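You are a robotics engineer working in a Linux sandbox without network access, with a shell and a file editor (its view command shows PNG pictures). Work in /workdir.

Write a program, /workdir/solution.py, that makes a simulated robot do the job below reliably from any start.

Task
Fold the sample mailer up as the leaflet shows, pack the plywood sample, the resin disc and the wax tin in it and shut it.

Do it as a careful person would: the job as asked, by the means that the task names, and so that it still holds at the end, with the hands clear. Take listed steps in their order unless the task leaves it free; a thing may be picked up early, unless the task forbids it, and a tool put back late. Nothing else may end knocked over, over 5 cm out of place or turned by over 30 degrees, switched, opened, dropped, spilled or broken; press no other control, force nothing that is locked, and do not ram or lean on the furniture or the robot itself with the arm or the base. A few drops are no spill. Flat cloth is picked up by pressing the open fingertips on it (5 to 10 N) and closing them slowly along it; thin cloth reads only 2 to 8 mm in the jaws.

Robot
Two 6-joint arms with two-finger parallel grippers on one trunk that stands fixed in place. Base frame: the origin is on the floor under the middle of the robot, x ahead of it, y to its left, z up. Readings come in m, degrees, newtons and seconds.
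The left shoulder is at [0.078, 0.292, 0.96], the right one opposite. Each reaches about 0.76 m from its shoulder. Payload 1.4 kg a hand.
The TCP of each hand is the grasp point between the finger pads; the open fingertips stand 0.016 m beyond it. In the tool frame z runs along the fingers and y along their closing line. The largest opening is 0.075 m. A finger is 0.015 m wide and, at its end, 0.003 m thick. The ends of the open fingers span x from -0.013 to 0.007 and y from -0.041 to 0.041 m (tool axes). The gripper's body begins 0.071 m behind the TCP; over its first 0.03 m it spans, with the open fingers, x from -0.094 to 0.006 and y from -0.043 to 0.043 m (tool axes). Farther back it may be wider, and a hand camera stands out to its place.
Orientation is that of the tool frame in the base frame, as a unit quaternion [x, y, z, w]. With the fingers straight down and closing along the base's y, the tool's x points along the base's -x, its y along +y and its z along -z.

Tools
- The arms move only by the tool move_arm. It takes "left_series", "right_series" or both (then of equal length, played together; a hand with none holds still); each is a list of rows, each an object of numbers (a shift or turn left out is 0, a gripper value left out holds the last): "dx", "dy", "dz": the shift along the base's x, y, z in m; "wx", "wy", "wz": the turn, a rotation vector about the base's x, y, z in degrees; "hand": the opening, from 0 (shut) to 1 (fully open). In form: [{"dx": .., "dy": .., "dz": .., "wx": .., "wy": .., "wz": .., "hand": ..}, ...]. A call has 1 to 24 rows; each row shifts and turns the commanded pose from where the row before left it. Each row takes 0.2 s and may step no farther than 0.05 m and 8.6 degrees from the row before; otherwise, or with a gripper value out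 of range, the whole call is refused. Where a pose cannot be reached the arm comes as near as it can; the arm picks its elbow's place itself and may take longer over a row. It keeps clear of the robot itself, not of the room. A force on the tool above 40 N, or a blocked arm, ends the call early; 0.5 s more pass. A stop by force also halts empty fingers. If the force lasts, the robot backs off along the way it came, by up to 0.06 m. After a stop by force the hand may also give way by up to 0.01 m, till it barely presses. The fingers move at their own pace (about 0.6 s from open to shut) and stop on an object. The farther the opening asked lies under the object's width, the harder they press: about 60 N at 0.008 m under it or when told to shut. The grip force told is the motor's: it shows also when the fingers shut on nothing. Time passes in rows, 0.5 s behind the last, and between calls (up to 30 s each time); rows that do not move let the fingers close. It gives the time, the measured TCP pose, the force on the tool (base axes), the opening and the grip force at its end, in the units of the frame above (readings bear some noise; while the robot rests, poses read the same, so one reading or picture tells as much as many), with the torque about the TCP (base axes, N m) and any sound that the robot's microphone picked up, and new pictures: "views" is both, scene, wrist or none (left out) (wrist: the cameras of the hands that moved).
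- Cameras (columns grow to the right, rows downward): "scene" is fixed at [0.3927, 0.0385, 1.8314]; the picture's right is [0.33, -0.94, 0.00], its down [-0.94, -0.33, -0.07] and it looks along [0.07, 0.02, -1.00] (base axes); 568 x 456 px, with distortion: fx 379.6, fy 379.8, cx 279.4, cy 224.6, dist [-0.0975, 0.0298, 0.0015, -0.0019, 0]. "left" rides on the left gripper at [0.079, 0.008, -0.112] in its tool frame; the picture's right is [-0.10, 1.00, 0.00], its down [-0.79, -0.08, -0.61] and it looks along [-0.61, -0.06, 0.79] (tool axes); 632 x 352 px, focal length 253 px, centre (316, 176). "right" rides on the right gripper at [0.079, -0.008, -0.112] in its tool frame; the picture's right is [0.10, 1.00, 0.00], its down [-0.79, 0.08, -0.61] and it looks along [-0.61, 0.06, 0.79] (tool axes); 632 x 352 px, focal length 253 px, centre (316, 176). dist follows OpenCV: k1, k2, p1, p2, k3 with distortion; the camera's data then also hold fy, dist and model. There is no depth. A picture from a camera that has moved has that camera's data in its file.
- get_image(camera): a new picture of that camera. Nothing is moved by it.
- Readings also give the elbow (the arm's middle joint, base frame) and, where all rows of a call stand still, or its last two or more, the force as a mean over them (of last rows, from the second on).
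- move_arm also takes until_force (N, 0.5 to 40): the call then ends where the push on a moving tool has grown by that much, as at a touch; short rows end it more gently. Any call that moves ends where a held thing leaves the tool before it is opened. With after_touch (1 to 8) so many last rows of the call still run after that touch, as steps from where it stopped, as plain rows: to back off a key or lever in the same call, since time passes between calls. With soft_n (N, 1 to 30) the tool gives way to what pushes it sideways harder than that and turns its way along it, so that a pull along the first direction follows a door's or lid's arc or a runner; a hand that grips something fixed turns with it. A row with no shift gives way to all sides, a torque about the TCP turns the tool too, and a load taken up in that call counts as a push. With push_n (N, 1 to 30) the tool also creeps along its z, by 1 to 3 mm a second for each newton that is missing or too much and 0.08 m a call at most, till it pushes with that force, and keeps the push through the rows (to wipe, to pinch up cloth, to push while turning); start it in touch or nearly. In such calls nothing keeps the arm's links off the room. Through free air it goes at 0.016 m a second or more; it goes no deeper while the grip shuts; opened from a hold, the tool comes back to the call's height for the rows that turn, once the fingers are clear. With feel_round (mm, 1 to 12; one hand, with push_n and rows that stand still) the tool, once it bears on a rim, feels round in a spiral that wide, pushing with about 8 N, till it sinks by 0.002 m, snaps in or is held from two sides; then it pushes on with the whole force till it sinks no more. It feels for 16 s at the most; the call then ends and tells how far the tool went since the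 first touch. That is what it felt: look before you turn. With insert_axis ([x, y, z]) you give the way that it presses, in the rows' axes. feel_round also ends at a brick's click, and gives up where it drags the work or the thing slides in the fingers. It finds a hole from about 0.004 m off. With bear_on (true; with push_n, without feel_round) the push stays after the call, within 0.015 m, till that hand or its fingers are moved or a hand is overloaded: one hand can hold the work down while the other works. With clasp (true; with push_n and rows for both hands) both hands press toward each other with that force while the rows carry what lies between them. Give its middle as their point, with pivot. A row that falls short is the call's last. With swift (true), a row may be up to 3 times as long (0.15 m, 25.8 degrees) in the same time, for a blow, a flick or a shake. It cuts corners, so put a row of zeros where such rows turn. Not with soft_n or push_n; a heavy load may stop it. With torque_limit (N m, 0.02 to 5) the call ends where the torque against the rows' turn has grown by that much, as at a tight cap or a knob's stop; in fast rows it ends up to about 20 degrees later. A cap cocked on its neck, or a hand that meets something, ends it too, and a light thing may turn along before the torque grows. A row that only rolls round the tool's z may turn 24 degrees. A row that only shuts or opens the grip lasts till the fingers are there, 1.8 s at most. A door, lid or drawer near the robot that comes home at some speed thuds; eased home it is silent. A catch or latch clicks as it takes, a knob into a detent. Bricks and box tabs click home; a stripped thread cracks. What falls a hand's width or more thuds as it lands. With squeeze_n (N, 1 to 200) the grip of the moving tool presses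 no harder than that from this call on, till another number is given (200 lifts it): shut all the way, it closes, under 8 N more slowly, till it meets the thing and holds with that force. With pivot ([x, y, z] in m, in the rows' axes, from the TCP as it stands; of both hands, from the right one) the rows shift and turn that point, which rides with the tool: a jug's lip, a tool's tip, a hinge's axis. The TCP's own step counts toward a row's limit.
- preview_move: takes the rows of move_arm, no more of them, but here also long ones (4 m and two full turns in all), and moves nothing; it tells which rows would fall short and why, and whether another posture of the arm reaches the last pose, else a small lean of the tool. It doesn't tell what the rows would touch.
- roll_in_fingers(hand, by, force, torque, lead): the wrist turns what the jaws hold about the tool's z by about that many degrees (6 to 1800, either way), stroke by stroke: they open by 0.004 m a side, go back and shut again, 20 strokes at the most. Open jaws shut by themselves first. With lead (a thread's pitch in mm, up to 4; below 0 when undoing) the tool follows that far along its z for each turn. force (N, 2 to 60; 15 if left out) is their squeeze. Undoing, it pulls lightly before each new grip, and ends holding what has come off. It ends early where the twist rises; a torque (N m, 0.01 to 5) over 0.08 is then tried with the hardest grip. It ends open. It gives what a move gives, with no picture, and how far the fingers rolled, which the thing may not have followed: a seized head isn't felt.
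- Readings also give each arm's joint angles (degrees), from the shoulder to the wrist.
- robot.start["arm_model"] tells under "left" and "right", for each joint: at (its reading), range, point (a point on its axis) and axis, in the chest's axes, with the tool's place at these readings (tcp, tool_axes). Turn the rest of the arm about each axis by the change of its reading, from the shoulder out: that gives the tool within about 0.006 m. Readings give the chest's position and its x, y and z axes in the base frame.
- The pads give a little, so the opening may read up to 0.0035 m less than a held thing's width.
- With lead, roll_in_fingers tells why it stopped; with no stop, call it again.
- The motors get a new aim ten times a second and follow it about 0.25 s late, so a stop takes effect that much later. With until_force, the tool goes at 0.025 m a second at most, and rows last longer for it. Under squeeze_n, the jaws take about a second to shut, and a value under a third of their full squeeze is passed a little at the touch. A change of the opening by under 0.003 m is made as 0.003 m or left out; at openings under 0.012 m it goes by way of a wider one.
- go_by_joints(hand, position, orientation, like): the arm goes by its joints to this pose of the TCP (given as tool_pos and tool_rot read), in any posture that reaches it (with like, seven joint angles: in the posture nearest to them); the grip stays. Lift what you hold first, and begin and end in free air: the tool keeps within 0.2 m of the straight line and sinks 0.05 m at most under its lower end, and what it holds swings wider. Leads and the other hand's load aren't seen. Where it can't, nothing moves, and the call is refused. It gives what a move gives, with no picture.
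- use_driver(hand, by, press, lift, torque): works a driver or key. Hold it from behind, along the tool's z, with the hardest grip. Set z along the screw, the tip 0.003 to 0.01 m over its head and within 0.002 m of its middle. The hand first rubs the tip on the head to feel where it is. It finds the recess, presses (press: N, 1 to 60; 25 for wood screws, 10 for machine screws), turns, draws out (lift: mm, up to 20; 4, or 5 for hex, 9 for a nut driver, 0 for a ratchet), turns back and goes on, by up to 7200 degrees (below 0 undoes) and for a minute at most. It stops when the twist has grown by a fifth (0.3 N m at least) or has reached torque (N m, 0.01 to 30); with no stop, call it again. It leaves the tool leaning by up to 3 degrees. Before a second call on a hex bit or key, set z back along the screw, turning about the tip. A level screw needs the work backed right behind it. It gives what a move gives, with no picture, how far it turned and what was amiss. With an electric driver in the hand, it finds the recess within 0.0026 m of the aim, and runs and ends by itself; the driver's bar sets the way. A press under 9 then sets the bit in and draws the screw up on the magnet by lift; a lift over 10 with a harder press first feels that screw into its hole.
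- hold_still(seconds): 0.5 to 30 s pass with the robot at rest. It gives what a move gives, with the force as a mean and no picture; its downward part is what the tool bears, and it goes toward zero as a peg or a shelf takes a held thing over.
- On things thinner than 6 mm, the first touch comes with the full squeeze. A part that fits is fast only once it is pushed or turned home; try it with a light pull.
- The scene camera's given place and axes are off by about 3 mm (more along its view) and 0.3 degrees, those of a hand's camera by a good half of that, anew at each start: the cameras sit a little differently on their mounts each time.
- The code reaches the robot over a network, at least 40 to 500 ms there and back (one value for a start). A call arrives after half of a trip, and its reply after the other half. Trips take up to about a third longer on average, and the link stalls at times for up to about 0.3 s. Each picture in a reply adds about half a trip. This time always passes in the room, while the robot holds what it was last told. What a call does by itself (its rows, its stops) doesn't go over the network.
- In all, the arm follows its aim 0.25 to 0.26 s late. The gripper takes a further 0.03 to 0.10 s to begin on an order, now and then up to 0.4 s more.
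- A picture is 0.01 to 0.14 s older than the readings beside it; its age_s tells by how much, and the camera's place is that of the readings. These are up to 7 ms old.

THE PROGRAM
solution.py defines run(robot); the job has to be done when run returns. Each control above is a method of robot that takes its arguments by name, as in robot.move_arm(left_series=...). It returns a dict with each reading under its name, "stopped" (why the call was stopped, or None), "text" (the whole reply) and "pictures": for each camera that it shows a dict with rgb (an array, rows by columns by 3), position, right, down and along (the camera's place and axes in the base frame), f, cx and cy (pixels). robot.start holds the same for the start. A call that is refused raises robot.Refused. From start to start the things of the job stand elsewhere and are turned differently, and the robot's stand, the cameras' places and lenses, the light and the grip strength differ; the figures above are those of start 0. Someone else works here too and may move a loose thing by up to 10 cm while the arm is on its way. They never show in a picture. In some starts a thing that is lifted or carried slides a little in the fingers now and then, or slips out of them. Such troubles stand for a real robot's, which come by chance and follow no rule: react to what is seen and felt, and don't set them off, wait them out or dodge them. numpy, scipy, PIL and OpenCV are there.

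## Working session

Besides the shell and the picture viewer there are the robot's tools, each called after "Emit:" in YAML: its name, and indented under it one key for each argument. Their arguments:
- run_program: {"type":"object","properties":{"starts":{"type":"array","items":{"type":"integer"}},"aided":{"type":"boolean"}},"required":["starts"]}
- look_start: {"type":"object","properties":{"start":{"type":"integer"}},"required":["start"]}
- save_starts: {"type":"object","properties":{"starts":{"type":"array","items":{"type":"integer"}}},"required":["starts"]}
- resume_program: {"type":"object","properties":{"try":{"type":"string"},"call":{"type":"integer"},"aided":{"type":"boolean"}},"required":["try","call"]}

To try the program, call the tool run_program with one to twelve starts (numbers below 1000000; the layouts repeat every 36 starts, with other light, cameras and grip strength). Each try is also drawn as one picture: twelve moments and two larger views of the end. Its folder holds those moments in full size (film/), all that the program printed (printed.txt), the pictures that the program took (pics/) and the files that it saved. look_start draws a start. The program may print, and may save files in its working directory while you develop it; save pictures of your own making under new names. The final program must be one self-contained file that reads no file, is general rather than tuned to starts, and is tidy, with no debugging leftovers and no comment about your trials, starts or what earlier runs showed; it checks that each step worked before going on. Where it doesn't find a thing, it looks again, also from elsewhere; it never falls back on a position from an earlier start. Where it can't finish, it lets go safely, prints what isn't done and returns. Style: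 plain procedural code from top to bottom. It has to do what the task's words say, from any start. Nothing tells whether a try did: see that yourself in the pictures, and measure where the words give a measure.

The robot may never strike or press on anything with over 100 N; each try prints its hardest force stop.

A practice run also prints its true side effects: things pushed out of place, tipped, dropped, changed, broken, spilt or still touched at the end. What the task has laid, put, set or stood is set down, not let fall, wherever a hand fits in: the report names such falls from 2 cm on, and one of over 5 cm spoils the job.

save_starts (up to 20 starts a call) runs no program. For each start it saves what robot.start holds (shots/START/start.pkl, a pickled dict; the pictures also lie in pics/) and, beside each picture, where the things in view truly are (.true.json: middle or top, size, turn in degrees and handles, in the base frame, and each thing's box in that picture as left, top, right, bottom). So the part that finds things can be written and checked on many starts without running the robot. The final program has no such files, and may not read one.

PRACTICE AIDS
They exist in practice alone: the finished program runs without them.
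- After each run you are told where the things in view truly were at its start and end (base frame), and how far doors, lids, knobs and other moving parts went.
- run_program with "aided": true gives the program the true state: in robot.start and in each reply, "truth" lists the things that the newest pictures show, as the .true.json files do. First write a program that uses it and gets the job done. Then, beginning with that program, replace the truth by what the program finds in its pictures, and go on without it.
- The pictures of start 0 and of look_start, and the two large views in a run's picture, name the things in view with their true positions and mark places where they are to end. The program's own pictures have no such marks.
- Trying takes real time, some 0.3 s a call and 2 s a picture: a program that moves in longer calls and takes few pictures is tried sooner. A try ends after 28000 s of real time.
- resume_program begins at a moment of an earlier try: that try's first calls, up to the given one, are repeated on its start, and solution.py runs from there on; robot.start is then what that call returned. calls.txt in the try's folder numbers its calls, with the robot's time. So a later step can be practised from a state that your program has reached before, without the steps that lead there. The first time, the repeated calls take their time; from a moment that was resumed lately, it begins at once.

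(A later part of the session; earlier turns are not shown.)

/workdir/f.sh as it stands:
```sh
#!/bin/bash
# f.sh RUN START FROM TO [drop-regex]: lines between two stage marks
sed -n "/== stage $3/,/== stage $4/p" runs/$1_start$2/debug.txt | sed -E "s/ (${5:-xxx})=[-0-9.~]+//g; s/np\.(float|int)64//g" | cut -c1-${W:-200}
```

```bash
cd /workdir && for s in 18; do echo "=== $s"; W=190 ./f.sh 067 $s 5 6 'lid|flap|RW|RFE|RBE' | grep -v '^   pic' | grep -v '^   est' | head -120; done
```

```text
=== 18
    == stage 5
#390 476s/966 side front=70.3 back=63.3 LFE=96.9 RT=1.1 M[411.  17. 741.] -87 t0
#401 487s/988 push 24 touch 1.6 level 1.8 L [214.1 -21.    4. ] F[-4.1  9.5 10.9] o60 front=70.3 back=63.3 LFE=96.9 LBE=84.0 LT=0.6 LI=2.0 RT=1.1 M[412.  18. 741.] -86 t0
#403 491s/996 up L [175.9 -21.6  63.4] F[ 0.4  0.6 -0.4] o60 front=70.3 back=63.3 LFE=96.9 LBE=84.0 LW=25.2 LT=3.5 LI=-0.4 RT=1.1 M[412.  18. 741.] -86 t0
#405 492s/1000 free L [228.8 -20.9  46.4] F[ 0.2 -0.4  1.5] o60 front=70.3 back=63.3 LFE=96.9 LBE=84.0 LT=3.5 LI=-0.4 RT=1.1 M[412.  18. 741.] -86 t0
#413 500s/1016 push 26 touch 2.1 level 2.7 L [213.4 -21.3   4.4] F[-4.3 10.6 13.8] o60 front=70.3 back=63.3 LFE=96.9 LBE=84.0 LT=4.2 LI=2.2 RT=1.1 M[413.  18. 741.] -86 t0
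#415 504s/1024 up L [184.3 -20.4  63.6] F[-0.1  2.4 -1.3] o60 front=70.3 back=63.3 LFE=96.9 LBE=84.0 LW=25.2 LO=9.6 LT=36.1 LI=15.8 RT=1.1 M[413.  18. 741.] -86 t0
#417 506s/1029 free L [229.  -19.2  46.2] F[-0.1 -0.4  3.5] o60 front=70.3 back=63.3 LFE=96.9 LBE=84.0 LT=14.4 LI=2.6 RT=1.1 M[413.  18. 741.] -86 t0
#421 514s/1044 over L [108.1 -19.1  19.6] F[-0.7  1.   2.5] o70 front=70.3 back=63.6 LFE=96.9 LBE=94.3 LW=25.2 LT=155.1 LI=10.7 RT=1.1 M[413.  19. 741.] -86 t0
#425 517s/1054 side front=70.3 back=63.6 LFE=96.9 LT=88.9 LI=4.6 RT=1.1 M[413.  19. 741.] -86 t0
#427 523s/1063 gripped L [154.5 -14.   36.9] F[-0.5  0.3  0.4] o2 front=70.3 back=63.6 LFE=96.9 LBE=84.1 LW=25.2 LT=87.6 LI=3.1 RT=1.1 M[413.  19. 741.] -86 t0
#429 527s/1075 raised L [108.4 -15.   92.3] F[-1.5  1.9 -4.4] o2 front=70.3 back=63.6 LFE=96.9 LBE=84.1 LW=25.3 LO=71.5 LT=29.0 LI=-1.5 RT=1.1 M[414.  20. 741.] -86 t0
#435 533s/1090 side front=70.3 back=63.6 LFE=96.9 LO=36.7 LT=54.7 LI=1.8 RT=1.1 M[414.  20. 741.] -86 t0
#441 544s/1113 held L [ 64.6  48.2 169.9] F[ 2.4  1.4 -1.2] o0 front=70.3 back=85.1 LW=25.3 LI=1.8 RT=1.0 M[412.  21. 741.] -84 t0
#449 558s/1139 held L [ 37.7 -51.3  48.5] F[-1.9  1.1  1.2] o0 front=93.0 back=80.9 LFE=96.8 LBE=84.0 LO=36.4 LT=54.7 LI=1.8 RT=1.0 M[412.  22. 741.] -84 t0
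#452 562s/1149 squared front=82.3 back=80.9 LW=25.3 LT=54.7 LI=1.8 RT=1.0 M[412.  22. 741.] -84 t0
#455 564s/1157 side front=82.3 back=80.9 LW=25.3 LO=36.4 LT=54.7 LI=1.8 RT=1.0 M[413.  22. 741.] -84 t0
#456 567s/1162 before L [147.7 -16.6  16.9] F[-1.7  1.5  3.4] o54 front=82.3 back=75.8 LFE=96.8 LBE=84.0 LW=29.9 LO=54.5 LT=99.1 LI=5.2 RT=1.0 M[413.  22. 741.] -84 t0
#467 squeezed fr=82.0 bk=76.1 O=90.2 T=67.3 I=112.7 tab x=91.83 z=2.74 open 8.4 grip 52 F[ 3.3 -1.6 -0.5] tip [92.3  0.6 13. ]
#472 dragged 17 fr=81.9 bk=76.4 O=90.4 T=69.6 I=110.5 tab x=91.83 z=2.46 open 9.0 grip 27 F[-9.6  2.9 27.3] tip [93.9  0.9 26.6]
#477 dragged 17 fr=81.9 bk=76.7 O=90.4 T=68.8 I=111.2 tab x=91.76 z=2.55 open 8.7 grip 36 F[-10.7   3.6  28.1] tip [94.1 -0.6 26.2]
#482 dragged 24 fr=81.9 bk=76.9 O=90.4 T=69.1 I=111.0 tab x=91.85 z=2.52 open 8.7 grip 34 F[-10.1   3.4  28.6] tip [93.9 -0.3 26.3]
#491 pressed fr=81.8 bk=76.3 O=59.3 T=54.0 I=62.8 tab x=66.02 z=61.54 open 0.0 grip 43 F[-6.2  2.7 12.8] tip [82.5 -6.7 63.6]
#499 dragged 24 fr=93.0 bk=82.6 O=17.0 T=93.9 I=78.9 tab x=92.87 z=14.63 open 2.8 grip 21 F[-7.   2.9 20.1] tip [89.9  9.  18. ]
#509 pressed fr=82.4 bk=79.7 O=20.5 T=100.6 I=81.9 tab x=94.47 z=4.39 open 0.0 grip 43 F[-0.1  0.3  3.4] tip [86.  -4.8 51.3]
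#512 open fr=82.1 bk=79.7 O=20.5 T=100.6 I=81.9 tab x=94.47 z=4.39 open 30.0 grip 0 F[ 0.5 -0.1 -1.3] tip [90.6 -1.3 61.6]
    guess {'left outer': 2, 'left top': 88, 'left inner': 5} 6560
#516 634s/1311 side front=82.1 back=79.7 LW=29.1 LO=20.5 LT=100.6 LI=81.9 RT=0.9 M[416.  23. 741.] -84 t0
#518 639s/1320 gripped L [153.5 -15.   37.8] F[-0.4  0.   0.3] o0 front=82.1 back=79.7 LFE=94.7 LBE=87.2 LW=29.1 LO=20.5 LT=100.6 LI=81.9 RT=0.9 M[416.  23. 741.] -84 t0
#520 643s/1328 raised L [104.9 -14.6  93.7] F[-1.3  1.3  0.8] o0 front=82.1 back=79.7 LFE=94.7 LBE=87.2 LW=29.1 LO=20.5 LT=100.6 LI=81.9 RT=0.9 M[416.  23. 741.] -84 t0
#526 649s/1341 side front=82.0 back=79.7 LW=29.1 LO=20.5 LT=100.6 LI=81.9 RT=0.9 M[416.  23. 741.] -84 t0
#528 654s/1349 gripped L [154.5 -15.1  37.5] F[0.6 0.2 0. ] o0 front=82.0 back=79.7 LFE=94.7 LBE=87.3 LW=29.0 LO=20.5 LT=100.6 LI=81.9 RT=0.9 M[416.  23. 741.] -84 t0
#530 658s/1357 raised L [105.2 -14.6  94. ] F[-1.3  0.7  0.3] o0 front=82.0 back=79.7 LFE=94.7 LBE=87.3 LW=29.0 LO=20.5 LT=100.6 LI=81.9 RT=0.9 M[416.  23. 741.] -84 t0
#536 664s/1371 side front=82.0 back=79.7 LW=29.0 LO=20.5 LT=100.6 LI=81.9 RT=0.9 M[416.  23. 741.] -84 t0
#538 668s/1379 gripped L [154.5 -15.2  37.5] F[ 0.7 -0.3 -0.5] o0 front=82.0 back=79.7 LFE=94.7 LBE=87.3 LW=29.0 LO=20.5 LT=100.6 LI=81.8 RT=0.9 M[416.  24. 741.] -84 t0
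#540 673s/1387 raised L [104.9 -15.   93.6] F[-0.9  1.5 -0.1] o0 front=82.0 back=79.7 LFE=94.7 LBE=87.3 LW=29.0 LO=20.5 LT=100.5 LI=81.8 RT=0.9 M[416.  24. 741.] -84 t0
#546 678s/1401 side front=82.0 back=79.7 LW=29.0 LO=20.5 LT=100.5 LI=81.8 RT=0.9 M[416.  24. 741.] -84 t0
#548 683s/1409 gripped L [154.5 -13.9  37.7] F[ 0.9 -0.1 -0.4] o0 front=82.0 back=79.7 LFE=94.7 LBE=87.3 LW=29.0 LO=20.5 LT=100.5 LI=81.8 RT=0.9 M[416.  24. 741.] -84 t0
#550 688s/1417 raised L [106.7 -14.7  93.3] F[-2.1  0.8 -0.2] o0 front=82.0 back=79.7 LFE=94.6 LBE=87.4 LW=29.0 LO=20.5 LT=100.5 LI=81.8 RT=0.9 M[416.  24. 741.] -84 t0
#556 694s/1431 side front=82.0 back=79.6 LW=29.0 LO=20.5 LT=100.5 LI=81.8 RT=0.9 M[417.  24. 741.] -84 t0
#558 698s/1440 gripped L [155.1 -14.7  38. ] F[ 0.7  0.1 -0.9] o0 front=82.0 back=79.6 LFE=94.6 LBE=87.4 LW=29.0 LO=20.5 LT=100.5 LI=81.8 RT=0.9 M[417.  24. 741.] -84 t0
#560 703s/1448 raised L [106.2 -14.   94. ] F[-1.8  0.9  0.8] o0 front=82.0 back=79.6 LFE=94.6 LBE=87.4 LW=29.0 LO=20.5 LT=100.5 LI=81.8 RT=0.9 M[417.  24. 741.] -84 t0
#566 708s/1462 side front=82.0 back=79.6 LW=29.0 LO=20.5 LT=100.5 LI=81.8 RT=0.9 M[417.  24. 741.] -84 t0
#568 713s/1469 gripped L [154.9 -14.5  37.7] F[-0.6  0.6 -0.5] o0 front=82.0 back=79.6 LFE=94.6 LBE=87.4 LW=29.0 LO=20.6 LT=100.5 LI=81.8 RT=0.9 M[417.  24. 741.] -84 t0
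#570 718s/1478 raised L [106.4 -14.7  95. ] F[-3.1  0.7  0.3] o0 front=82.0 back=79.6 LFE=94.6 LBE=87.5 LW=29.0 LO=20.6 LT=100.5 LI=81.8 RT=0.9 M[417.  24. 741.] -84 t0
#576 723s/1492 side front=82.0 back=79.6 LW=29.0 LO=20.6 LT=100.5 LI=81.8 RT=0.9 M[417.  24. 741.] -84 t0
#578 728s/1501 gripped L [155.1 -15.3  37.8] F[ 0.1 -0.9  0. ] o0 front=82.0 back=79.6 LFE=94.6 LBE=87.5 LW=29.0 LO=20.6 LT=100.5 LI=81.8 RT=0.8 M[417.  24. 741.] -84 t0
#580 733s/1509 raised L [105.8 -15.2  93.1] F[-1.6  2.2  0. ] o0 front=82.0 back=79.6 LFE=94.6 LBE=87.5 LW=29.0 LO=20.6 LT=100.5 LI=81.8 RT=0.8 M[417.  24. 741.] -84 t0
#586 738s/1522 side front=82.0 back=79.6 LW=29.0 LO=20.6 LT=100.5 LI=81.8 RT=0.8 M[417.  24. 741.] -84 t0
#590 742s/1530 locked [] LFE=94.6 LBE=87.5 LW=29.0 LO=20.6 LT=100.5 LI=81.8 RT=0.8 M[417.  24. 741.] -84 t0
#605 757s/1560 side front=82.0 back=79.6 LFE=94.6 LBE=87.6 LW=29.0 LO=20.6 LT=100.5 LI=81.8 RT=0.8 M[417.  24. 741.] -84 t0
#616 768s/1583 push 24 touch 3.1 level 2.1 R [214.2 -20.7   4.2] F[-1.9 -7.8  8.6] o60 front=82.0 back=79.6 LFE=94.6 LBE=87.6 LO=20.6 LT=100.5 LI=81.8 RI=0.9 M[418.  23. 741.] -84 t0
#618 772s/1590 up R [178.2 -22.1  63.8] F[ 0.8  0.  -1.3] o60 front=82.0 back=79.6 LFE=94.6 LBE=87.6 LO=20.6 LT=100.5 LI=81.8 RT=3.4 RI=0.6 M[418.  23. 741.] -84 t0
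#620 773s/1594 free R [232.5 -21.6  45.3] F[-0.3  0.5  1.4] o60 front=81.9 back=79.6 LFE=94.6 LBE=87.6 LW=28.9 LO=20.6 LT=100.5 LI=81.8 RT=3.4 RI=0.6 M[418.  23. 741.] -84 t0
#629 783s/1613 push 26 touch 3.1 level 2.9 R [213.5 -22.4   4.6] F[-2.5 -9.  12.3] o60 front=81.9 back=79.6 LFE=94.6 LBE=87.7 LO=20.6 LT=100.5 LI=81.8 RT=3.5 RI=2.3 M[419.  23. 741.] -84 t0
#631 787s/1621 up R [187.9 -21.   65.3] F[ 0.  -2.  -0.6] o60 front=81.9 back=79.6 LFE=94.6 LBE=87.7 LO=20.6 LT=100.5 LI=81.8 RO=13.4 RT=25.9 RI=16.5 M[419.  23. 741.] -84 t0
#633 788s/1625 free R [233.7 -20.5  45.6] F[-1.   0.   1.7] o60 front=81.9 back=79.6 LFE=94.6 LBE=87.7 LW=28.9 LO=20.6 LT=100.5 LI=81.8 RT=8.4 RI=3.3 M[419.  23. 741.] -84 t0
#637 796s/1641 over R [112.  -19.8  19.8] F[-0.4 -0.1  3.3] o70 front=81.5 back=78.9 LFE=94.6 LBE=88.0 LO=20.7 LT=100.3 LI=81.8 RT=153.4 RI=11.8 M[420.  22. 741.] -84 t0
#641 800s/1652 side front=81.5 back=78.9 LFE=94.6 LBE=88.0 LW=28.9 LO=20.7 LT=100.3 LI=81.8 RT=87.9 RI=5.9 M[420.  22. 741.] -84 t0
#643 805s/1662 gripped R [156.8 -15.2  37.9] F[ 1.6  0.1 -0.3] o2 front=81.4 back=78.9 LFE=94.6 LBE=88.1 LW=28.9 LO=20.7 LT=100.2 LI=81.7 RT=83.5 RI=5.6 M[420.  22. 741.] -84 t0
#645 810s/1673 raised R [110.7 -15.4  92.3] F[ 1.5 -1.3 -2.7] o2 front=81.4 back=78.9 LFE=94.6 LBE=88.2 LO=20.7 LI=81.7 RO=69.3 RT=29.0 M[421.  21. 741.] -84 t0
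#651 815s/1687 side front=81.4 back=78.9 LFE=94.6 LBE=88.3 LW=28.9 LO=20.7 LT=100.1 LI=81.7 RT=54.6 RI=3.0 M[421.  21. 741.] -84 t0
#657 825s/1706 held R [ 64.5  50.5 169.5] F[6.3 1.  0.9] o0 front=81.4 back=86.0 LFE=94.6 LBE=91.9 LW=13.0 LO=23.9 LT=101.0 LI=80.3 RI=3.0 M[421.  21. 741.] -85 t0
#665 838s/1733 held R [ 39.2 -51.6  47.8] F[-3.9 -0.7  0.4] o0 front=91.6 back=81.1 LFE=94.6 LBE=92.0 LO=23.9 LT=101.0 LI=80.2 RO=35.4 RT=54.6 RI=3.0 M[422.  20. 741.] -85 t0
#668 843s/1743 squared front=82.3 back=80.9 LFE=94.6 LBE=92.0 LW=22.7 LO=23.9 LT=101.0 LI=80.2 RO=35.4 RT=54.6 RI=3.0 M[422.  20. 741.] -85 t0
#671 845s/1750 side front=82.3 back=80.9 LFE=94.6 LBE=92.0 LW=22.7 LO=23.9 LT=101.0 LI=80.2 RT=54.6 RI=3.0 M[422.  20. 741.] -85 t0
#672 848s/1755 before R [152.1 -17.1  17.3] F[ 0.1 -0.8  2.8] o54 front=82.3 back=80.8 LFE=94.6 LBE=92.0 LW=22.7 LO=23.9 LT=101.0 LI=80.2 RO=50.1 RT=94.4 RI=6.1 M[422.  20. 741.] -85 t0
#683 squeezed fr=82.2 bk=81.4 O=90.0 T=68.2 I=111.8 tab x=91.79 z=2.66 open 8.4 grip 56 F[3.4 4.5 0. ] tip [93.3  0.4 13.6]
#689 dragged 17 fr=82.2 bk=81.4 O=90.1 T=73.8 I=106.5 tab x=91.88 z=2.01 open 8.7 grip 36 F[-13.1  -3.1  30.3] tip [95.7 -2.9 22.4]
   !! 690 ['heard: click']
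#696 dragged 17 fr=88.3 bk=87.5 O=89.8 T=94.7 I=85.8 tab x=91.83 z=-0.44 open 9.2 grip 21 F[-9.2 -2.3 21.6] tip [94.8  2.1 16.2]
#698 open fr=88.3 bk=87.5 O=89.5 T=94.6 I=84.7 tab x=90.58 z=-0.38 open 30.2 grip 0 F[ 2.   1.8 -0.9] tip [95.5 -1.3 19.9]
#704 882s/1836 locked ['right'] LFE=94.5 LBE=91.8 LW=22.5 LO=24.0 LT=101.9 LI=80.2 RO=89.5 RT=94.6 RI=84.7 M[424.  18. 741.] -85 t0
#721 899s/1868 side front=88.3 back=87.7 LW=22.6 LT=102.0 LI=80.3 RO=89.5 RT=94.6 RI=84.7 M[425.  19. 741.] -84 t0
#723 904s/1877 gripped L [155.7 -14.   39. ] F[ 0.4  0.  -0.4] o0 front=88.3 back=87.7 LFE=94.5 LBE=91.8 LW=22.6 LO=24.0 LT=102.1 LI=80.3 RO=89.5 RT=94.6 RI=84.7 M[425.  19. 741.] -84 t0
#725 909s/1886 raised L [106.1 -14.1  94.7] F[-0.6  0.4  1. ] o0 front=88.4 back=87.8 LFE=94.5 LBE=91.8 LW=22.6 LT=102.1 LI=80.3 RO=89.5 RT=94.6 RI=84.7 M[425.  19. 741.] -84 t0
#731 914s/1900 side front=88.4 back=87.9 LW=22.6 LT=102.1 LI=80.3 RO=89.5 RT=94.6 RI=84.7 M[426.  20. 741.] -84 t0
#733 919s/1909 gripped L [155.4 -15.1  38.3] F[ 1.7 -0.5 -1.5] o0 front=88.4 back=87.9 LFE=94.5 LBE=91.8 LW=22.6 LO=24.0 LT=102.1 LI=80.3 RO=89.5 RT=94.6 RI=84.7 M[426.  20. 741.] -84 t0
#735 924s/1917 raised L [105.9 -14.3  94.5] F[-2.9  1.2  0.2] o0 front=88.4 back=87.9 LFE=94.5 LBE=91.8 LW=22.6 LT=102.1 LI=80.3 RO=89.5 RT=94.6 RI=84.7 M[426.  20. 741.] -84 t0
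#741 929s/1932 side front=88.4 back=87.9 LW=22.6 LT=102.1 LI=80.3 RO=89.5 RT=94.6 RI=84.6 M[426.  20. 741.] -84 t0
#743 934s/1940 gripped L [154.7 -14.3  38.4] F[ 0.6 -1.  -0.5] o0 front=88.4 back=87.9 LFE=94.5 LBE=91.8 LW=22.6 LO=24.0 LT=102.1 LI=80.3 RO=89.5 RT=94.6 RI=84.6 M[427.  21. 741.] -84 t0
#745 938s/1949 raised L [106.1 -14.6  94.8] F[-1.9  1.2  0.4] o0 front=88.4 back=87.9 LFE=94.5 LBE=91.8 LW=22.6 LT=102.1 LI=80.3 RO=89.5 RT=94.6 RI=84.6 M[427.  21. 741.] -84 t0
#751 944s/1966 side front=88.4 back=87.9 LW=22.7 LT=102.1 LI=80.3 RO=89.5 RT=94.6 RI=84.6 M[427.  21. 741.] -84 t0
#753 949s/1975 gripped L [155.8 -15.1  37.3] F[ 0.   0.3 -0.7] o0 front=88.5 back=88.0 LFE=94.5 LBE=91.8 LW=22.7 LO=24.0 LT=102.1 LI=80.3 RO=89.5 RT=94.6 RI=84.6 M[427.  21. 741.] -84 t0
#755 953s/1985 raised L [106.  -14.1  93.8] F[-1.1  0.7 -0.2] o0 front=88.5 back=88.0 LFE=94.5 LBE=91.9 LW=22.7 LT=102.1 LI=80.3 RO=89.5 RT=94.6 RI=84.6 M[428.  22. 741.] -84 t0
#761 959s/2000 side front=88.5 back=88.0 LW=22.7 LT=102.1 LI=80.3 RO=89.5 RT=94.6 RI=84.6 M[428.  22. 741.] -84 t0
#763 964s/2009 gripped L [156.1 -14.3  38.5] F[ 1.7 -1.7 -0.1] o0 front=88.5 back=88.0 LFE=94.5 LBE=91.9 LW=22.7 LO=24.0 LT=102.1 LI=80.3 RO=89.5 RT=94.6 RI=84.6 M[428.  22. 741.] -84 t0
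#765 968s/2019 raised L [106.6 -15.   94.2] F[-2.   1.   0.4] o0 front=88.5 back=88.0 LFE=94.5 LBE=91.9 LW=22.7 LT=102.1 LI=80.3 RO=89.5 RT=94.6 RI=84.6 M[428.  22. 741.] -84 t0
#771 974s/2035 side front=88.5 back=88.0 LW=22.7 LT=102.1 LI=80.3 RO=89.5 RT=94.7 RI=84.6 M[428.  22. 741.] -84 t0
#773 978s/2044 gripped L [155.6 -14.7  38.4] F[ 0.3 -0.1 -0.3] o0 front=88.5 back=88.0 LFE=94.5 LBE=92.0 LW=22.7 LO=24.0 LT=102.1 LI=80.3 RO=89.5 RT=94.7 RI=84.6 M[429.  23. 741.] -84 t0
#775 983s/2052 raised L [106.  -13.9  94.6] F[-1.7  2.   0.8] o0 front=88.5 back=88.0 LFE=94.5 LBE=92.0 LW=22.7 LT=102.1 LI=80.3 RO=89.5 RT=94.7 RI=84.6 M[429.  23. 741.] -84 t0
#781 988s/2068 side front=88.6 back=88.0 LW=22.7 LT=102.1 LI=80.3 RO=89.5 RT=94.7 RI=84.6 M[429.  23. 741.] -84 t0
#783 993s/2077 gripped L [154.8 -14.1  37.9] F[0.  0.7 0.5] o0 front=88.6 back=88.0 LFE=94.5 LBE=92.0 LW=22.7 LO=24.0 LT=102.1 LI=80.3 RO=89.5 RT=94.7 RI=84.6 M[429.  23. 741.] -84 t0
#785 998s/2086 raised L [105.5 -14.4  93.9] F[-1.7  1.4 -0.1] o0 front=88.6 back=88.1 LFE=94.5 LBE=92.0 LW=22.7 LT=102.1 LI=80.3 RO=89.5 RT=94.7 RI=84.6 M[429.  23. 741.] -84 t0
#791 1003s/2101 side front=88.6 back=88.1 LW=22.7 LT=102.1 LI=80.3 RO=89.5 RT=94.7 RI=84.6 M[429.  23. 741.] -84 t0
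#793 1008s/2110 gripped L [154.9 -14.4  37.9] F[ 0.3 -0.5 -0.2] o0 front=88.6 back=88.1 LFE=94.5 LBE=92.1 LW=22.7 LO=24.1 LT=102.1 LI=80.3 RO=89.5 RT=94.7 RI=84.6 M[430.  24. 741.] -84 t0
#795 1012s/2119 raised L [105.6 -14.4  94.1] F[-2.   2.2  0.1] o0 front=88.6 back=88.1 LFE=94.5 LBE=92.1 LW=22.7 LT=102.1 LI=80.3 RO=89.5 RT=94.7 RI=84.6 M[430.  24. 741.] -83 t0
#801 1018s/2135 side front=88.6 back=88.1 LW=22.7 LT=102.1 LI=80.3 RO=89.5 RT=94.7 RI=84.6 M[430.  24. 741.] -83 t0
#803 1023s/2144 gripped L [154.2 -15.5  37.6] F[ 0.  -0.5 -0.3] o0 front=88.6 back=88.1 LFE=94.5 LBE=92.1 LW=22.7 LO=24.1 LT=102.1 LI=80.3 RO=89.5 RT=94.7 RI=84.6 M[430.  24. 741.] -83 t0
#805 1027s/2153 raised L [105.3 -15.2  93.5] F[-1.5  1.5  0.4] o0 front=88.6 back=88.1 LFE=94.4 LBE=92.1 LW=22.8 LT=102.1 LI=80.3 RO=89.5 RT=94.7 RI=84.6 M[430.  24. 741.] -83 t0
#811 1033s/2169 side front=88.6 back=88.1 LW=22.8 LT=102.1 LI=80.3 RO=89.5 RT=94.7 RI=84.6 M[430.  24. 741.] -83 t0
#813 1038s/2178 gripped L [153.7 -15.4  37.2] F[-0.2 -0.1 -0.9] o0 front=88.7 back=88.1 LFE=94.4 LBE=92.2 LW=22.8 LO=24.1 LT=102.1 LI=80.3 RO=89.5 RT=94.7 RI=84.6 M[430.  24. 741.] -83 t0
#815 1042s/2188 raised L [103.9 -15.4  93.9] F[-2.9  1.5 -0.6] o0 front=88.7 back=88.1 LFE=94.4 LBE=92.2 LW=22.8 LT=102.1 LI=80.3 RO=89.5 RT=94.7 RI=84.6 M[430.  24. 741.] -83 t0
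#821 1048s/2203 side front=88.7 back=88.1 LW=22.8 LT=102.1 LI=80.3 RO=89.5 RT=94.7 RI=84.6 M[431.  25. 741.] -83 t0
#823 1053s/2215 gripped L [153.8 -15.3  37.6] F[ 0.2  0.2 -0.7] o0 front=88.7 back=88.2 LFE=94.4 LBE=92.2 LW=22.8 LO=24.1 LT=102.1 LI=80.3 RO=89.5 RT=94.7 RI=84.6 M[431.  25. 741.] -83 t0
#825 1057s/2224 raised L [104.6 -15.2  94.2] F[-0.4  0.7 -0.1] o0 front=88.7 back=88.2 LFE=94.4 LBE=92.2 LW=22.8 LT=102.1 LI=80.3 RO=89.5 RT=94.7 RI=84.6 M[431.  25. 741.] -83 t0
#831 1063s/2240 side front=88.7 back=88.2 LW=22.8 LT=102.1 LI=80.3 RO=89.5 RT=94.7 RI=84.6 M[431.  25. 741.] -83 t0
#835 1066s/2249 locked ['right'] LFE=94.4 LBE=92.3 LW=22.8 LO=24.1 LT=102.1 LI=80.3 RO=89.5 RT=94.7 RI=84.6 M[431.  25. 741.] -83 t0
#852 1083s/2286 side front=88.7 back=88.2 LW=22.8 LT=102.1 LI=80.3 RO=89.5 RT=94.7 RI=84.6 M[432.  25. 741.] -83 t0
#854 1088s/2296 gripped L [153.6 -15.9  36.3] F[-0.9  0.6  0.5] o0 front=88.7 back=88.2 LFE=94.4 LBE=92.3 LW=22.8 LO=24.1 LT=102.1 LI=80.3 RO=89.5 RT=94.7 RI=84.6 M[432.  25. 741.] -83 t0
#856 1093s/2306 raised L [105.  -14.8  92.8] F[-1.2  1.8  0.1] o0 front=88.7 back=88.2 LFE=94.4 LBE=92.3 LW=22.8 LT=102.1 LI=80.3 RO=89.5 RT=94.7 RI=84.6 M[432.  26. 741.] -83 t0
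#862 1098s/2322 side front=88.7 back=88.2 LW=22.8 LT=102.1 LI=80.3 RO=89.5 RT=94.7 RI=84.6 M[433.  26. 741.] -83 t0
#864 1103s/2331 gripped L [154.  -15.6  36.6] F[-0.2 -0.5 -1.2] o0 front=88.7 back=88.2 LFE=94.4 LBE=92.3 LW=22.8 LO=24.1 LT=102.1 LI=80.3 RO=89.5 RT=94.7 RI=84.6 M[433.  26. 741.] -83 t0
#866 1108s/2341 raised L [104.2 -15.7  92.9] F[-0.3  0.4 -0.1] o0 front=88.8 back=88.2 LFE=94.4 LBE=92.3 LW=22.8 LT=102.1 LI=80.3 RO=89.5 RT=94.7 RI=84.6 M[433.  27. 741.] -83 t0
#872 1113s/2356 side front=88.8 back=88.2 LW=22.9 LT=102.1 LI=80.3 RO=89.5 RT=94.7 RI=84.6 M[433.  27. 741.] -83 t0
#874 1118s/2366 gripped L [152.8 -16.8  35.8] F[-0.5 -0.4  0.2] o0 front=88.8 back=88.2 LFE=94.4 LBE=92.4 LW=22.9 LO=24.2 LT=102.1 LI=80.3 RO=89.5 RT=94.7 RI=84.6 M[434.  27. 741.] -83 t0
#876 1122s/2377 raised L [104.3 -15.8  92.3] F[-0.6  0.7  0.4] o0 front=88.8 back=88.2 LFE=94.4 LBE=92.4 LW=22.9 LT=102.1 LI=80.3 RO=89.5 RT=94.7 RI=84.6 M[434.  27. 741.] -83 t0
#882 1128s/2393 side front=88.8 back=88.2 LW=22.9 LT=102.1 LI=80.3 RO=89.5 RT=94.7 RI=84.6 M[434.  27. 741.] -83 t0
#884 1133s/2403 gripped L [152.9 -15.6  35.2] F[-0.7  0.4  1. ] o0 front=88.8 back=88.3 LFE=94.4 LBE=92.4 LW=22.9 LO=23.9 LT=102.2 LI=80.3 RO=89.5 RT=94.7 RI=84.6 M[434.  28. 741.] -83 t0
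#886 1137s/2413 raised L [104.  -15.9  91.6] F[-2.4  1.4 -0.1] o0 front=88.8 back=88.3 LFE=94.4 LBE=92.4 LW=22.9 LT=102.2 LI=80.3 RO=89.5 RT=94.7 RI=84.6 M[434.  28. 741.] -83 t0
```

```bash
cd /workdir && for d in runs/067_start* runs/065_start*; do s=${d#*start}; r=${d:5:3}; f=$d/debug.txt; [ -f $f ] || f=$d/printed.txt; echo "=== $r $s"; sed -n '/== stage 5/,/locked/p' $f | grep -E 'squared|before|squeezed|dragged|click|pressed' | head -8 | sed -E 's/ (LFE|RFE|LBE|RBE|RW|RT|RO|RI|flap)=[-0-9.~]+//g; s/ M\[.*//; s/ open .*//; s/[0-9]+s\/[0-9]+ //; s/ F\[[^]]*\]//' | cut -c1-130 | awk '{printf "%s\n",$0}' | head -5; done
```

```text
=== 067 0
#417 squared front=83.2 back=81.1 lid=1.4 LW=24.2 LT=59.0 LI=2.8
#421 before L [149.1 -16.5  15.7] o54 front=83.2 back=81.1 lid=1.4 LW=24.2 LO=48.2 LT=99.1 LI=6.2
#432 squeezed fr=83.1 bk=81.3 O=90.0 T=68.2 I=111.8 tab x=91.79 z=2.66
   !! 437 ['heard: click']
#439 dragged 17 fr=87.9 bk=86.3 O=90.4 T=94.0 I=86.5 tab x=91.85 z=-0.42
=== 067 12
#467 squared front=83.4 back=80.9 lid=1.4 LW=25.1 LT=51.8 LI=2.8
#487 squared front=83.4 back=80.9 lid=1.4 LW=25.1 LT=51.8 LI=2.9
#491 before L [148.5 -16.8  16.6] o54 front=83.4 back=75.2 lid=1.4 LW=25.1 LO=54.1 LT=92.9 LI=6.4
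#502 squeezed fr=83.3 bk=75.5 O=90.0 T=67.5 I=112.5 tab x=91.83 z=2.74
#508 dragged 17 fr=83.3 bk=75.6 O=90.2 T=69.3 I=110.7 tab x=91.74 z=2.52
=== 067 15
#404 squared front=83.9 back=81.0 lid=1.4 LW=23.7 LT=54.9 LI=3.9
#408 before L [150.  -17.9  18.8] o54 front=83.9 back=81.0 lid=1.4 LW=23.7 LO=50.5 LT=94.3 LI=7.5
#419 squeezed fr=83.9 bk=80.9 O=90.0 T=68.6 I=111.5 tab x=91.88 z=2.62
   !! 424 ['heard: click']
#426 dragged 17 fr=87.6 bk=86.0 O=90.4 T=94.0 I=86.5 tab x=91.85 z=-0.42
=== 067 18
#452 squared front=82.3 back=80.9 lid=1.4 LW=25.3 LT=54.7 LI=1.8
#456 before L [147.7 -16.6  16.9] o54 front=82.3 back=75.8 lid=1.4 LW=29.9 LO=54.5 LT=99.1 LI=5.2
#467 squeezed fr=82.0 bk=76.1 O=90.2 T=67.3 I=112.7 tab x=91.83 z=2.74
#472 dragged 17 fr=81.9 bk=76.4 O=90.4 T=69.6 I=110.5 tab x=91.83 z=2.46
#477 dragged 17 fr=81.9 bk=76.7 O=90.4 T=68.8 I=111.2 tab x=91.76 z=2.55
=== 067 21
#462 squared front=83.5 back=80.7 lid=3.7 LW=31.2 LT=54.0 LI=2.4
#466 before L [146.2 -10.2  21.9] o55 front=83.5 back=68.6 lid=3.7 LW=31.2 LO=69.1 LT=67.9 LI=-8.4
#477 squeezed fr=84.2 bk=68.2 O=90.2 T=68.7 I=111.4 tab x=91.87 z=2.58
   !! 482 ['heard: click']
#484 dragged 17 fr=86.1 bk=68.2 O=90.4 T=94.0 I=86.5 tab x=91.85 z=-0.42
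=== 067 24
#391 squared front=83.4 back=80.9 lid=1.4 LW=23.9 LT=55.9 LI=1.8
#395 before L [146.3 -19.   15.2] o54 front=83.4 back=80.9 lid=1.4 LW=23.9 LO=51.7 LT=103.6 LI=5.5
#406 squeezed fr=83.3 bk=81.1 O=90.0 T=68.3 I=111.7 tab x=91.79 z=2.65
   !! 411 ['heard: click']
#411 dragged 17 fr=83.3 bk=81.1 O=90.4 T=84.6 I=95.8 tab x=91.75 z=0.71
=== 067 27
#566 squared front=84.3 back=80.8 lid=4.6 LW=24.2 LT=57.1 LI=2.0
#570 before L [154.  -16.4  16.1] o54 front=84.3 back=74.5 lid=4.6 LW=31.2 LO=49.9 LT=97.2 LI=4.9
#581 squeezed fr=84.2 bk=72.3 O=90.0 T=68.1 I=112.0 tab x=91.90 z=2.67
   !! 587 ['heard: click']
#587 dragged 17 fr=84.2 bk=72.2 O=90.4 T=80.1 I=100.3 tab x=91.82 z=1.24
=== 067 3
#460 squared front=83.0 back=81.0 lid=1.4 LW=24.2 LT=54.5 LI=2.1
#464 before L [148.  -18.   17.1] o54 front=83.0 back=79.8 lid=1.4 LW=23.9 LO=52.2 LT=98.7 LI=5.2
#475 squeezed fr=82.9 bk=79.8 O=90.0 T=68.3 I=111.7 tab x=91.79 z=2.65
   !! 480 ['heard: click']
#481 dragged 17 fr=86.1 bk=80.4 O=90.4 T=82.6 I=97.8 tab x=91.77 z=0.95
=== 067 30
#421 squared front=82.8 back=81.0 lid=1.4 LW=24.1 LT=58.9 LI=2.4
#425 before L [150.9 -15.7  16. ] o54 front=82.8 back=81.0 lid=1.4 LW=24.1 LO=47.5 LT=97.5 LI=5.6
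#436 squeezed fr=82.7 bk=80.8 O=90.0 T=68.2 I=111.9 tab x=91.90 z=2.66
#441 dragged 17 fr=82.7 bk=80.8 O=90.4 T=70.0 I=110.0 tab x=91.71 z=2.41
   !! 442 ['heard: click']
=== 067 35
=== 067 5
#393 squared front=83.1 back=81.1 lid=1.4 LW=23.2 LO=36.4 LT=53.6 LI=2.3
#397 before L [148.9 -14.5  17.6] o54 front=83.1 back=81.1 lid=1.4 LW=23.2 LO=51.0 LT=101.2 LI=5.8
#408 squeezed fr=83.1 bk=80.8 O=90.0 T=67.1 I=112.9 tab x=91.84 z=2.78
#413 dragged 17 fr=83.0 bk=80.8 O=90.4 T=70.1 I=110.0 tab x=91.81 z=2.40
   !! 414 ['heard: click']
=== 067 7
#503 squared front=83.2 back=80.9 lid=1.4 LW=24.3 LT=57.0 LI=-0.7
#507 before L [151.5 -16.5  15.8] o54 front=83.2 back=80.9 lid=1.4 LW=24.3 LO=49.8 LT=96.3 LI=1.9
#518 squeezed fr=83.0 bk=80.2 O=89.9 T=68.4 I=111.7 tab x=91.89 z=2.65
   !! 523 ['heard: click']
#525 dragged 17 fr=88.3 bk=86.9 O=90.1 T=94.1 I=86.4 tab x=91.84 z=-0.40
=== 065 0
#437 squared front=83.3 back=80.8 lid=3.5 LW=24.2 LT=89.5 LI=5.3
#448 before L [148.6 -17.3  15.3] o54 front=83.3 back=76.2 lid=2.6 LW=30.7 LO=53.1 LT=98.9 LI=5.9
#459 squeezed fr=83.2 bk=76.6 O=90.0 T=68.0 I=112.1 tab x=91.91 z=2.68
#466 dragged 17 fr=83.2 bk=76.9 O=90.4 T=71.7 I=108.4 tab x=91.75 z=2.22
#472 dragged 17 fr=83.1 bk=77.2 O=90.4 T=72.8 I=107.4 tab x=91.81 z=2.10
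=== 065 11
#432 squared front=84.7 back=81.2 lid=1.4 LW=23.8 LT=86.8 LI=4.0
#443 before L [150.7 -16.   17.3] o54 front=84.6 back=78.2 lid=0.7 LW=28.4 LO=50.1 LT=95.2 LI=4.4
#454 squeezed fr=84.5 bk=78.4 O=90.0 T=68.0 I=112.0 tab x=91.80 z=2.68
#460 dragged 17 fr=84.4 bk=78.4 O=90.4 T=72.1 I=108.0 tab x=91.73 z=2.18
   !! 465 ['heard: click']
=== 065 15
#397 squared front=83.7 back=80.7 lid=1.4 LW=25.3 LT=87.5 LI=4.2
#408 before L [151.8 -17.8  17.8] o54 front=83.7 back=77.5 lid=0.7 LW=29.5 LO=50.7 LT=94.9 LI=4.7
#419 squeezed fr=83.5 bk=77.7 O=90.0 T=68.1 I=112.0 tab x=91.90 z=2.67
#424 dragged 17 fr=83.5 bk=77.8 O=90.4 T=70.6 I=109.5 tab x=91.79 z=2.35
#429 dragged 17 fr=83.5 bk=78.1 O=90.3 T=76.3 I=104.0 tab x=91.80 z=1.70
=== 065 16
#453 squared front=84.5 back=80.8 lid=3.5 LW=23.1 LT=89.3 LI=3.9
#464 before L [152.1 -18.4  14.7] o54 front=84.4 back=76.5 lid=2.7 LW=28.1 LO=51.3 LT=99.4 LI=4.3
#475 squeezed fr=84.3 bk=76.9 O=90.0 T=67.0 I=113.0 tab x=91.85 z=2.80
#480 dragged 17 fr=84.3 bk=77.2 O=90.1 T=71.8 I=108.4 tab x=91.85 z=2.24
#487 dragged 17 fr=84.3 bk=78.0 O=90.0 T=75.8 I=104.4 tab x=91.72 z=1.79
=== 065 21
=== 065 24
#378 squared front=83.7 back=80.9 lid=1.4 LW=23.8 LT=87.2 LI=1.4
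#389 before L [151.1 -16.6  15.8] o54 front=83.7 back=77.9 lid=0.7 LW=28.6 LO=48.1 LT=100.6 LI=2.0
#400 squeezed fr=83.6 bk=78.3 O=89.9 T=70.9 I=109.3 tab x=91.89 z=2.37
   !! 405 ['heard: click']
#407 dragged 17 fr=88.4 bk=86.4 O=90.2 T=94.2 I=86.3 tab x=91.84 z=-0.43
=== 065 27
#466 squared front=83.4 back=81.0 lid=4.3 LW=24.3 LT=87.1 LI=5.6
#477 before L [151.  -15.6  18.3] o54 front=83.4 back=74.7 lid=3.3 LW=31.4 LO=50.8 LT=95.0 LI=6.1
#488 squeezed fr=83.3 bk=72.3 O=90.0 T=68.6 I=111.5 tab x=91.88 z=2.62
   !! 494 ['heard: click']
#494 dragged 17 fr=85.9 bk=72.3 O=90.4 T=84.2 I=96.3 tab x=91.86 z=0.76
=== 065 3
#449 squared front=83.7 back=80.7 lid=3.5 LW=24.2 LT=88.3 LI=1.4
#460 before L [150.9 -14.7  16.5] o54 front=83.6 back=76.2 lid=2.7 LW=30.0 LO=52.2 LT=98.8 LI=2.1
#471 squeezed fr=83.5 bk=76.7 O=90.0 T=68.4 I=111.7 tab x=91.89 z=2.64
#478 dragged 17 fr=83.5 bk=77.1 O=90.4 T=72.2 I=107.9 tab x=91.73 z=2.16
#483 dragged 17 fr=83.4 bk=77.5 O=90.2 T=72.0 I=108.2 tab x=91.84 z=2.21
=== 065 30
#410 squared front=84.0 back=80.8 lid=1.4 LW=24.5 LT=88.0 LI=5.0
#421 before L [149.7 -15.6  18.8] o54 front=83.9 back=78.0 lid=0.7 LW=27.5 LO=50.6 LT=93.5 LI=5.3
#432 squeezed fr=83.9 bk=78.4 O=90.0 T=66.9 I=113.1 tab x=91.85 z=2.81
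#437 dragged 17 fr=83.9 bk=78.5 O=90.4 T=71.2 I=109.0 tab x=91.87 z=2.28
#444 dragged 17 fr=83.8 bk=78.7 O=90.4 T=78.3 I=102.1 tab x=91.86 z=1.46
=== 065 35
=== 065 7
#443 squared front=83.4 back=80.8 lid=3.7 LW=23.6 LT=89.4 LI=4.1
#454 before L [150.3 -18.5  14. ] o54 front=83.4 back=75.9 lid=2.8 LW=29.8 LO=54.9 LT=98.2 LI=4.7
#465 squeezed fr=83.3 bk=76.2 O=90.0 T=67.3 I=112.7 tab x=91.83 z=2.76
#470 dragged 17 fr=83.2 bk=76.5 O=90.2 T=68.6 I=111.4 tab x=91.77 z=2.60
#477 dragged 17 fr=83.2 bk=76.8 O=90.4 T=71.0 I=109.1 tab x=91.77 z=2.30
=== 065 9
#396 squared front=82.2 back=81.0 lid=1.4 LW=24.3 LT=89.7 LI=5.5
#407 before L [152.9 -17.   14.5] o54 front=82.2 back=77.5 lid=0.7 LW=29.2 LO=51.0 LT=99.7 LI=5.9
#418 squeezed fr=82.0 bk=78.0 O=90.0 T=68.8 I=111.3 tab x=91.87 z=2.60
#425 dragged 17 fr=82.0 bk=78.5 O=90.3 T=77.4 I=103.0 tab x=91.88 z=1.57
   !! 429 ['heard: click']
```

```bash
cd /workdir && W=200 ./f.sh 067 35 0 2 'LFE|RFE|LBE|RBE|LO|RO|LT|RT|LI|RI' | grep -v '^   pic' | head -120
```

```text
    == stage 0
    edge 358.0
#19 15s/41 surveyed  M[571. 182. 741.] 110 t0
   est  [576.1 180.  110.1] 
   true ply [ 702. -190.  749.] y-7 t0 res [ 579. -193.  748.] y-15 t0 wax [532. 460. 749.] y81 t0 | est ply [ 685. -214.  -72.] res [ 586. -194.    0.] wax [536. 458.   0.]
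#21 19s/48 see resin disc 0.77 [ 585. -190.    0.] was [ 586. -194.    0.] grasp 71 31  M[571. 182. 741.] 110 t0
#25 25s/58 lifted resin disc at 7.0 R [-349.1  117.3   33.2] F[-4.5 -0.2 -1.1] o43  M[571. 182. 741.] 110 t0
#34 36s/82 parked resin disc [ 423. -410.   90.] R [-501.2  344.6   59.7] F[ 2.8 -1.2 -2.7] o64  M[571. 182. 741.] 110 t0
#36 40s/89 see plywood sample 0.75 [ 708. -186.   -6.] was [ 685. -214.  -72.] grasp 18 40  M[571. 182. 741.] 110 t0
#41 50s/107 see plywood sample 0.85 [ 586.8 -217.8    7. ] was [ 589.8 -206.8   -6. ] grasp 84 31  M[571. 182. 741.] 110 t0
#45 59s/121 lifted plywood sample at 19.4 R [-373.6  133.5   49. ] F[ 4.  -0.5 -1.6] o0  M[571. 182. 741.] 110 t0
   !! 47 ['stopped in row 10 (right hand): the force on the tool passed its limit at 40 N (the readings are from after the stop); the commanded pose is now the measured one']
#51 69s/142 see plywood sample 0.64 [ 590.2 -215.3    2. ] was [ 468.2 -236.3    7. ] grasp 97 31  M[571. 182. 741.] 110 t0
#56 79s/159 see plywood sample 0.84 [ 472.8 -228.2    7. ] was [ 471.8 -234.2    2. ] grasp 92 31  M[571. 182. 741.] 110 t0
#60 85s/170 lifted plywood sample at 7.3 R [-346.8  237.    34. ] F[-2.6 -1.1  0.1] o44  M[571. 182. 741.] 110 t0
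#69 96s/196 parked plywood sample [ 543. -410.   90.] R [-541.   232.5   59.8] F[ 2.1 -0.2 -2.5] o66  M[571. 182. 741.] 110 t0
#82 110s/231 left planned [552.7 106.6 158.3] est [559.7  93.7 152.3]  M[558.  92. 742.] 152 t0
#99 131s/277 right planned [ 568.4    8.9 -159.3] est [ 577.9   33.5 -172.5]  M[573.  26. 742.] -173 t0
#110 145s/306 left planned [ 564.2  -16.  -146.8] est [ 579.3  -17.7 -152.5]  M[574. -25. 742.] -153 t0
#123 161s/333 right planned [ 577.8  -32.9 -144.4] est [ 583.6  -27.3 -147.4]  M[578. -35. 742.] -148 t0
#134 172s/355 right planned [ 583.   -41.3 -139.5] est [ 588.3  -37.7 -142.1]  M[582. -46. 742.] -143 t0
#151 193s/394 left planned [ 500.6 -138.   -96.4] est [ 520.9 -115.7 -112.5]  M[ 514. -123.  742.] -113 t0
#167 212s/429 right planned [ 474.1  -33.1 -116.7] est [ 473.6  -29.  -117.9] flap=0.3 M[467. -35. 742.] -119 t0
#180 230s/460 left planned [432.9 -28.7 -92.6] est [427.9 -30.8 -93.6] flap=0.3 M[421. -36. 742.] -94 t0
#193 243s/486 right planned [444.6  20.6 -87.9] est [442.3  22.3 -91. ] flap=0.3 M[436.  17. 742.] -92 t0
#205 257s/507 left planned [448.9  -2.1 -90.3] est [446.1   4.3 -90. ] flap=0.3 M[440.  -1. 742.] -91 t0
#205 257s/507 placed flap=0.3 M[440.  -1. 742.] -91 t0
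   est  [446.1   4.3 -90. ] 
   true ply [ 534. -416.  749.] y-89 t0 wax [532. 460. 749.] y81 t0 | est ply [ 543. -410.   90.] res [ 423. -410.   90.] wax [536. 458.   0.]
   checkpoint 205
    == stage 1
#239 290s/572 push 22 touch 1.1 level -1.4 L [128.1 164.4   2.8] F[1.4 4.8 6.8] o60 flap=0.3 LW=1.3 RW=0.3 M[440.  -1. 742.] -91 t0
#241 294s/580 up L [104.1 160.7  37.5] F[-1.3  1.2  1.9] o60 flap=0.3 LW=2.7 RW=0.3 M[440.  -1. 742.] -91 t0
#243 295s/583 free L [150.  163.5  44.1] F[ 9.4 -2.5 -1.1] o60 flap=0.3 LW=2.7 RW=0.3 M[440.  -1. 742.] -91 t0
   est  [446.    6.8 -90.2] LW=2~2
#258 310s/614 push 23 touch 0.3 level -2.2 L [129.1 160.6   0.1] F[-1.   5.3  3. ] o60 flap=0.3 LW=4.7 RW=0.3 M[440.  -1. 742.] -91 t0
#260 314s/622 up L [115.7 161.8  36.3] F[-1.2  3.7 -0.3] o60 flap=0.3 LW=45.8 RW=0.3 M[441.  -1. 742.] -91 t0
#262 315s/626 free L [149.7 162.6  41.1] F[-3.6  1.3 -0.9] o60 flap=0.3 LW=21.7 RW=0.3 M[441.  -1. 742.] -91 t0
   est  [446.9   7.1 -90.3] LW=21~1
#275 328s/654 push 25 touch 0.7 level -1.8 L [125.3 163.5   2.2] F[-2.7  5.7  3.5] o60 flap=0.3 LW=23.2 RW=0.4 M[441.   0. 742.] -91 t0
#277 332s/662 up L [111.6 157.9  34.6] F[ 2.7  1.  -1.9] o60 flap=0.3 LW=52.9 RW=0.4 M[441.   0. 742.] -91 t0
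#279 333s/665 free L [148.2 162.5  42.8] F[ 1.1 -0.9 -3.3] o60 flap=0.3 LW=26.9 RW=0.4 M[441.   0. 742.] -91 t0
   est  [448.2   7.  -90.4] LW=27~1
#294 350s/700 wedged L [ 92.4 155.5   5.3] F[-7.3  2.   1.9] o0 flap=0.3 LW=50.2 M[441.   0. 742.] -91 t0
#296 358s/715 lifted L [ 82.7  15.1 200.7] F[ 3.2  0.9 -0.1] o0 front=70.5 back=7.9 lid=3.2 flap=0.3 LW=28.4 M[412.  -1. 786.] -92 t71
#303 365s/735 check front front=29.4 back=-0.4 LW=27.4 M[443.  -1. 742.] -91 t0
   est  [448.8   4.4 -90.4] front=27~2 LW=26~1
#317 381s/763 wedged L [ 92.4 151.    5.2] F[ 8.3  0.9 -4.5] o0 front=29.4 LW=48.1 RW=0.3 M[444.  -1. 741.] -91 t0
#319 388s/779 lifted L [ 82.7  52.5 117.2] F[ 3.2 -0.1 -0.8] o0 front=29.5 back=2.1 lid=-1.0 RW=0.3 M[451.   2. 741.] -95 t0
    guess {'back': 0} 38328
#326 394s/794 check back front=29.5 back=2.4 lid=-1.0 LW=36.1 RW=0.3 M[451.   2. 743.] -95 t2
   est  [456.4   8.2 -94.2] front=30~1 LW=35~1
#340 410s/824 wedged L [ 95.2 125.1   8.6] F[0.5 2.4 1.8] o0 front=29.5 back=5.1 lid=-1.0 LW=51.0 RW=0.3 M[452.   3. 741.] -95 t0
#342 417s/838 lifted L [ 82.2  39.7 117.2] F[ 3.3  0.7 -2. ] o0 front=29.6 back=2.2 lid=-0.4 RW=0.3 M[456.   3. 741.] -97 t0
    guess {'back': 0} 35563
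#349 423s/855 check back front=29.6 back=2.4 lid=-0.4 LW=36.2 RW=0.3 M[456.   3. 743.] -97 t2
   est  [461.    9.9 -96.3] front=32~1 LW=34~1
#363 439s/883 wedged L [ 90.1 108.7  10.9] F[-5.9  1.6  2.6] o0 front=29.6 back=1.5 lid=-0.5 LW=35.7 RW=0.3 M[459.   5. 741.] -98 t0
#365 446s/896 lifted L [ 81.   31.1 118.6] F[ 3.2  0.5 -0.4] o0 front=29.6 back=2.2 lid=-0.6 RW=0.3 M[459.   6. 741.] -98 t0
    guess {'back': 0} 34150
#372 452s/914 check back front=29.7 back=2.3 lid=-0.6 LW=36.3 RW=0.3 M[459.   6. 743.] -98 t2
   est  [463.8  12.1 -97.1] front=32~0 LW=35~1
    TROUBLE the back wall does not lift
#396 482s/958 check front LW=36.1 RW=0.3 M[421.  10. 744.] -98 t3
   est  [426.5  16.2 -96.7] front=32~0 LW=35~1
#425 509s/1007 push 22 touch -0.4 level -2.7 L [119.4 166.6   0.7] F[-2.8  3.8  4.6] o60 back=3.4 LW=36.1 RW=0.3 M[421.  10. 744.] -97 t4
   !! 426 ["left hand out of reach, approached as far as the arm can: row 2 (row 2: the arm can't take that pose from this posture; short by 0.008 m and 0.0 degrees)"]
#427 512s/1015 up L [106.8 166.2  28.6] F[-2.8  2.2  1.3] o60 back=3.4 LW=59.2 RW=0.3 M[421.  10. 744.] -97 t4
#429 514s/1020 free L [143.6 160.8  42.3] F[-8.7  2.2 -0.7] o60 back=3.4 LW=36.3 RW=0.3 M[421.  10. 744.] -97 t4
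   est  [428.   17.3 -96.9] front=32~0 LW=36~1
    sought [427.3  14.7 -96.6] 0.56 near [427.   14.8 -96.6] 0.55
#443 530s/1055 wedged L [ 99.  160.5  15.2] F[ 1.8 11.7 10.5] o2 front=-0.3 flap=0.3 LW=35.2 M[420.   8. 741.] -99 t0
#445 537s/1075 lifted L [ 82.3  25.7 191.4] F[ 8.4 -0.5 -3.3] o2 front=19.6 back=4.5 lid=-77.9 flap=0.3 LW=29.1 M[374.   7. 793.] -96 t77
    guess {'front': 10} 682
    guess {'front': 0} 1013
    sought [384. 128. -96.] 0.0 near [427.   14.8 -96.6] 0.0
#452 544s/1103 check front front=-4.5 back=0.9 lid=-35.5 flap=0.3 LW=49.5 RW=0.3 M[376. 109. 764.] -96 t33
   est  [427.   14.8 -96.6] front=10~6 LW=32~6
    sought [384. 128. -96.] 0.0 near [427.   14.8 -96.6] 0.0
    sought [388. 128. -96.] 0.0 near [427.   14.8 -96.6] 0.0
#464 558s/1144 wedged L [ 99.7 171.4  16.6] F[ 7.7 13.4  7.9] o3 back=5.6 lid=-9.3 flap=3.8 LW=36.1 RW=0.3 M[409.  87. 741.] -121 t0
   !! 465 ['left hand out of reach, approached as far as the arm can: row 15 (row 15: the arm would meet the other arm; short by 0.016 m and 0.0 degrees)']
#466 566s/1163 lifted L [ 84.6  30.3 190. ] F[ 8.1  0.2 -4.9] o2 front=0.8 back=7.3 lid=-76.3 LW=-1.8 RW=1.4 M[371.  93. 781.] -105 t74
    guess {'front': 10} 565
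    guess {'front': 0} 2926
    sought [ 340.  192. -116.] 0.0 near [427.   14.8 -96.6] 0.0
#473 573s/1191 check front back=-0.5 lid=-49.6 flap=1.6 LW=24.6 RW=6.5 M[333. 162. 791.] -114 t36
   est  [427.   14.8 -96.6] front=10~6 LW=32~6
    sought [ 340.  192. -116.] 0.0 near [427.   14.8 -96.6] 0.0
    sought [ 352.  196. -116.] 0.0 near [427.   14.8 -96.6] 0.0
#487 589s/1236 wedged L [ 90.8 135.8  20.8] F[-0.5 14.2  4. ] o6 back=9.3 lid=-16.1 flap=6.7 LW=29.1 RW=11.6 M[372. 118. 742.] -132 t0
   !! 488 ['left hand out of reach, approached as far as the arm can: row 13 (row 13: the arm would meet the other arm; short by 0.017 m and 0.0 degrees)']
#489 596s/1254 lifted L [ 86.8  43.  180.6] F[10.5  2.3 -6.6] o2 back=1.7 lid=-71.5 flap=2.7 LW=-16.7 RW=31.2 M[374. 137. 788.] -117 t72
   !! 490 ['left hand out of reach, approached as far as the arm can: row 1 (row 1: the arm would meet the other arm; short by 0.026 m and 4.0 degrees)']
    guess {'front': 10} 386
#496 602s/1279 check front lid=-47.0 flap=3.6 LW=13.9 RW=19.8 M[320. 173. 821.] -121 t34
   est  [427.   14.8 -96.6] front=10~6 LW=32~6
    TROUBLE the front wall does not lift
   !! 498 ['heard: thud']
Stopped because the front wall does not lift. Not done: creasing the front and back walls; standing them up; folding in the left ears; folding in the right ears; locking the side walls; packing the sa
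```

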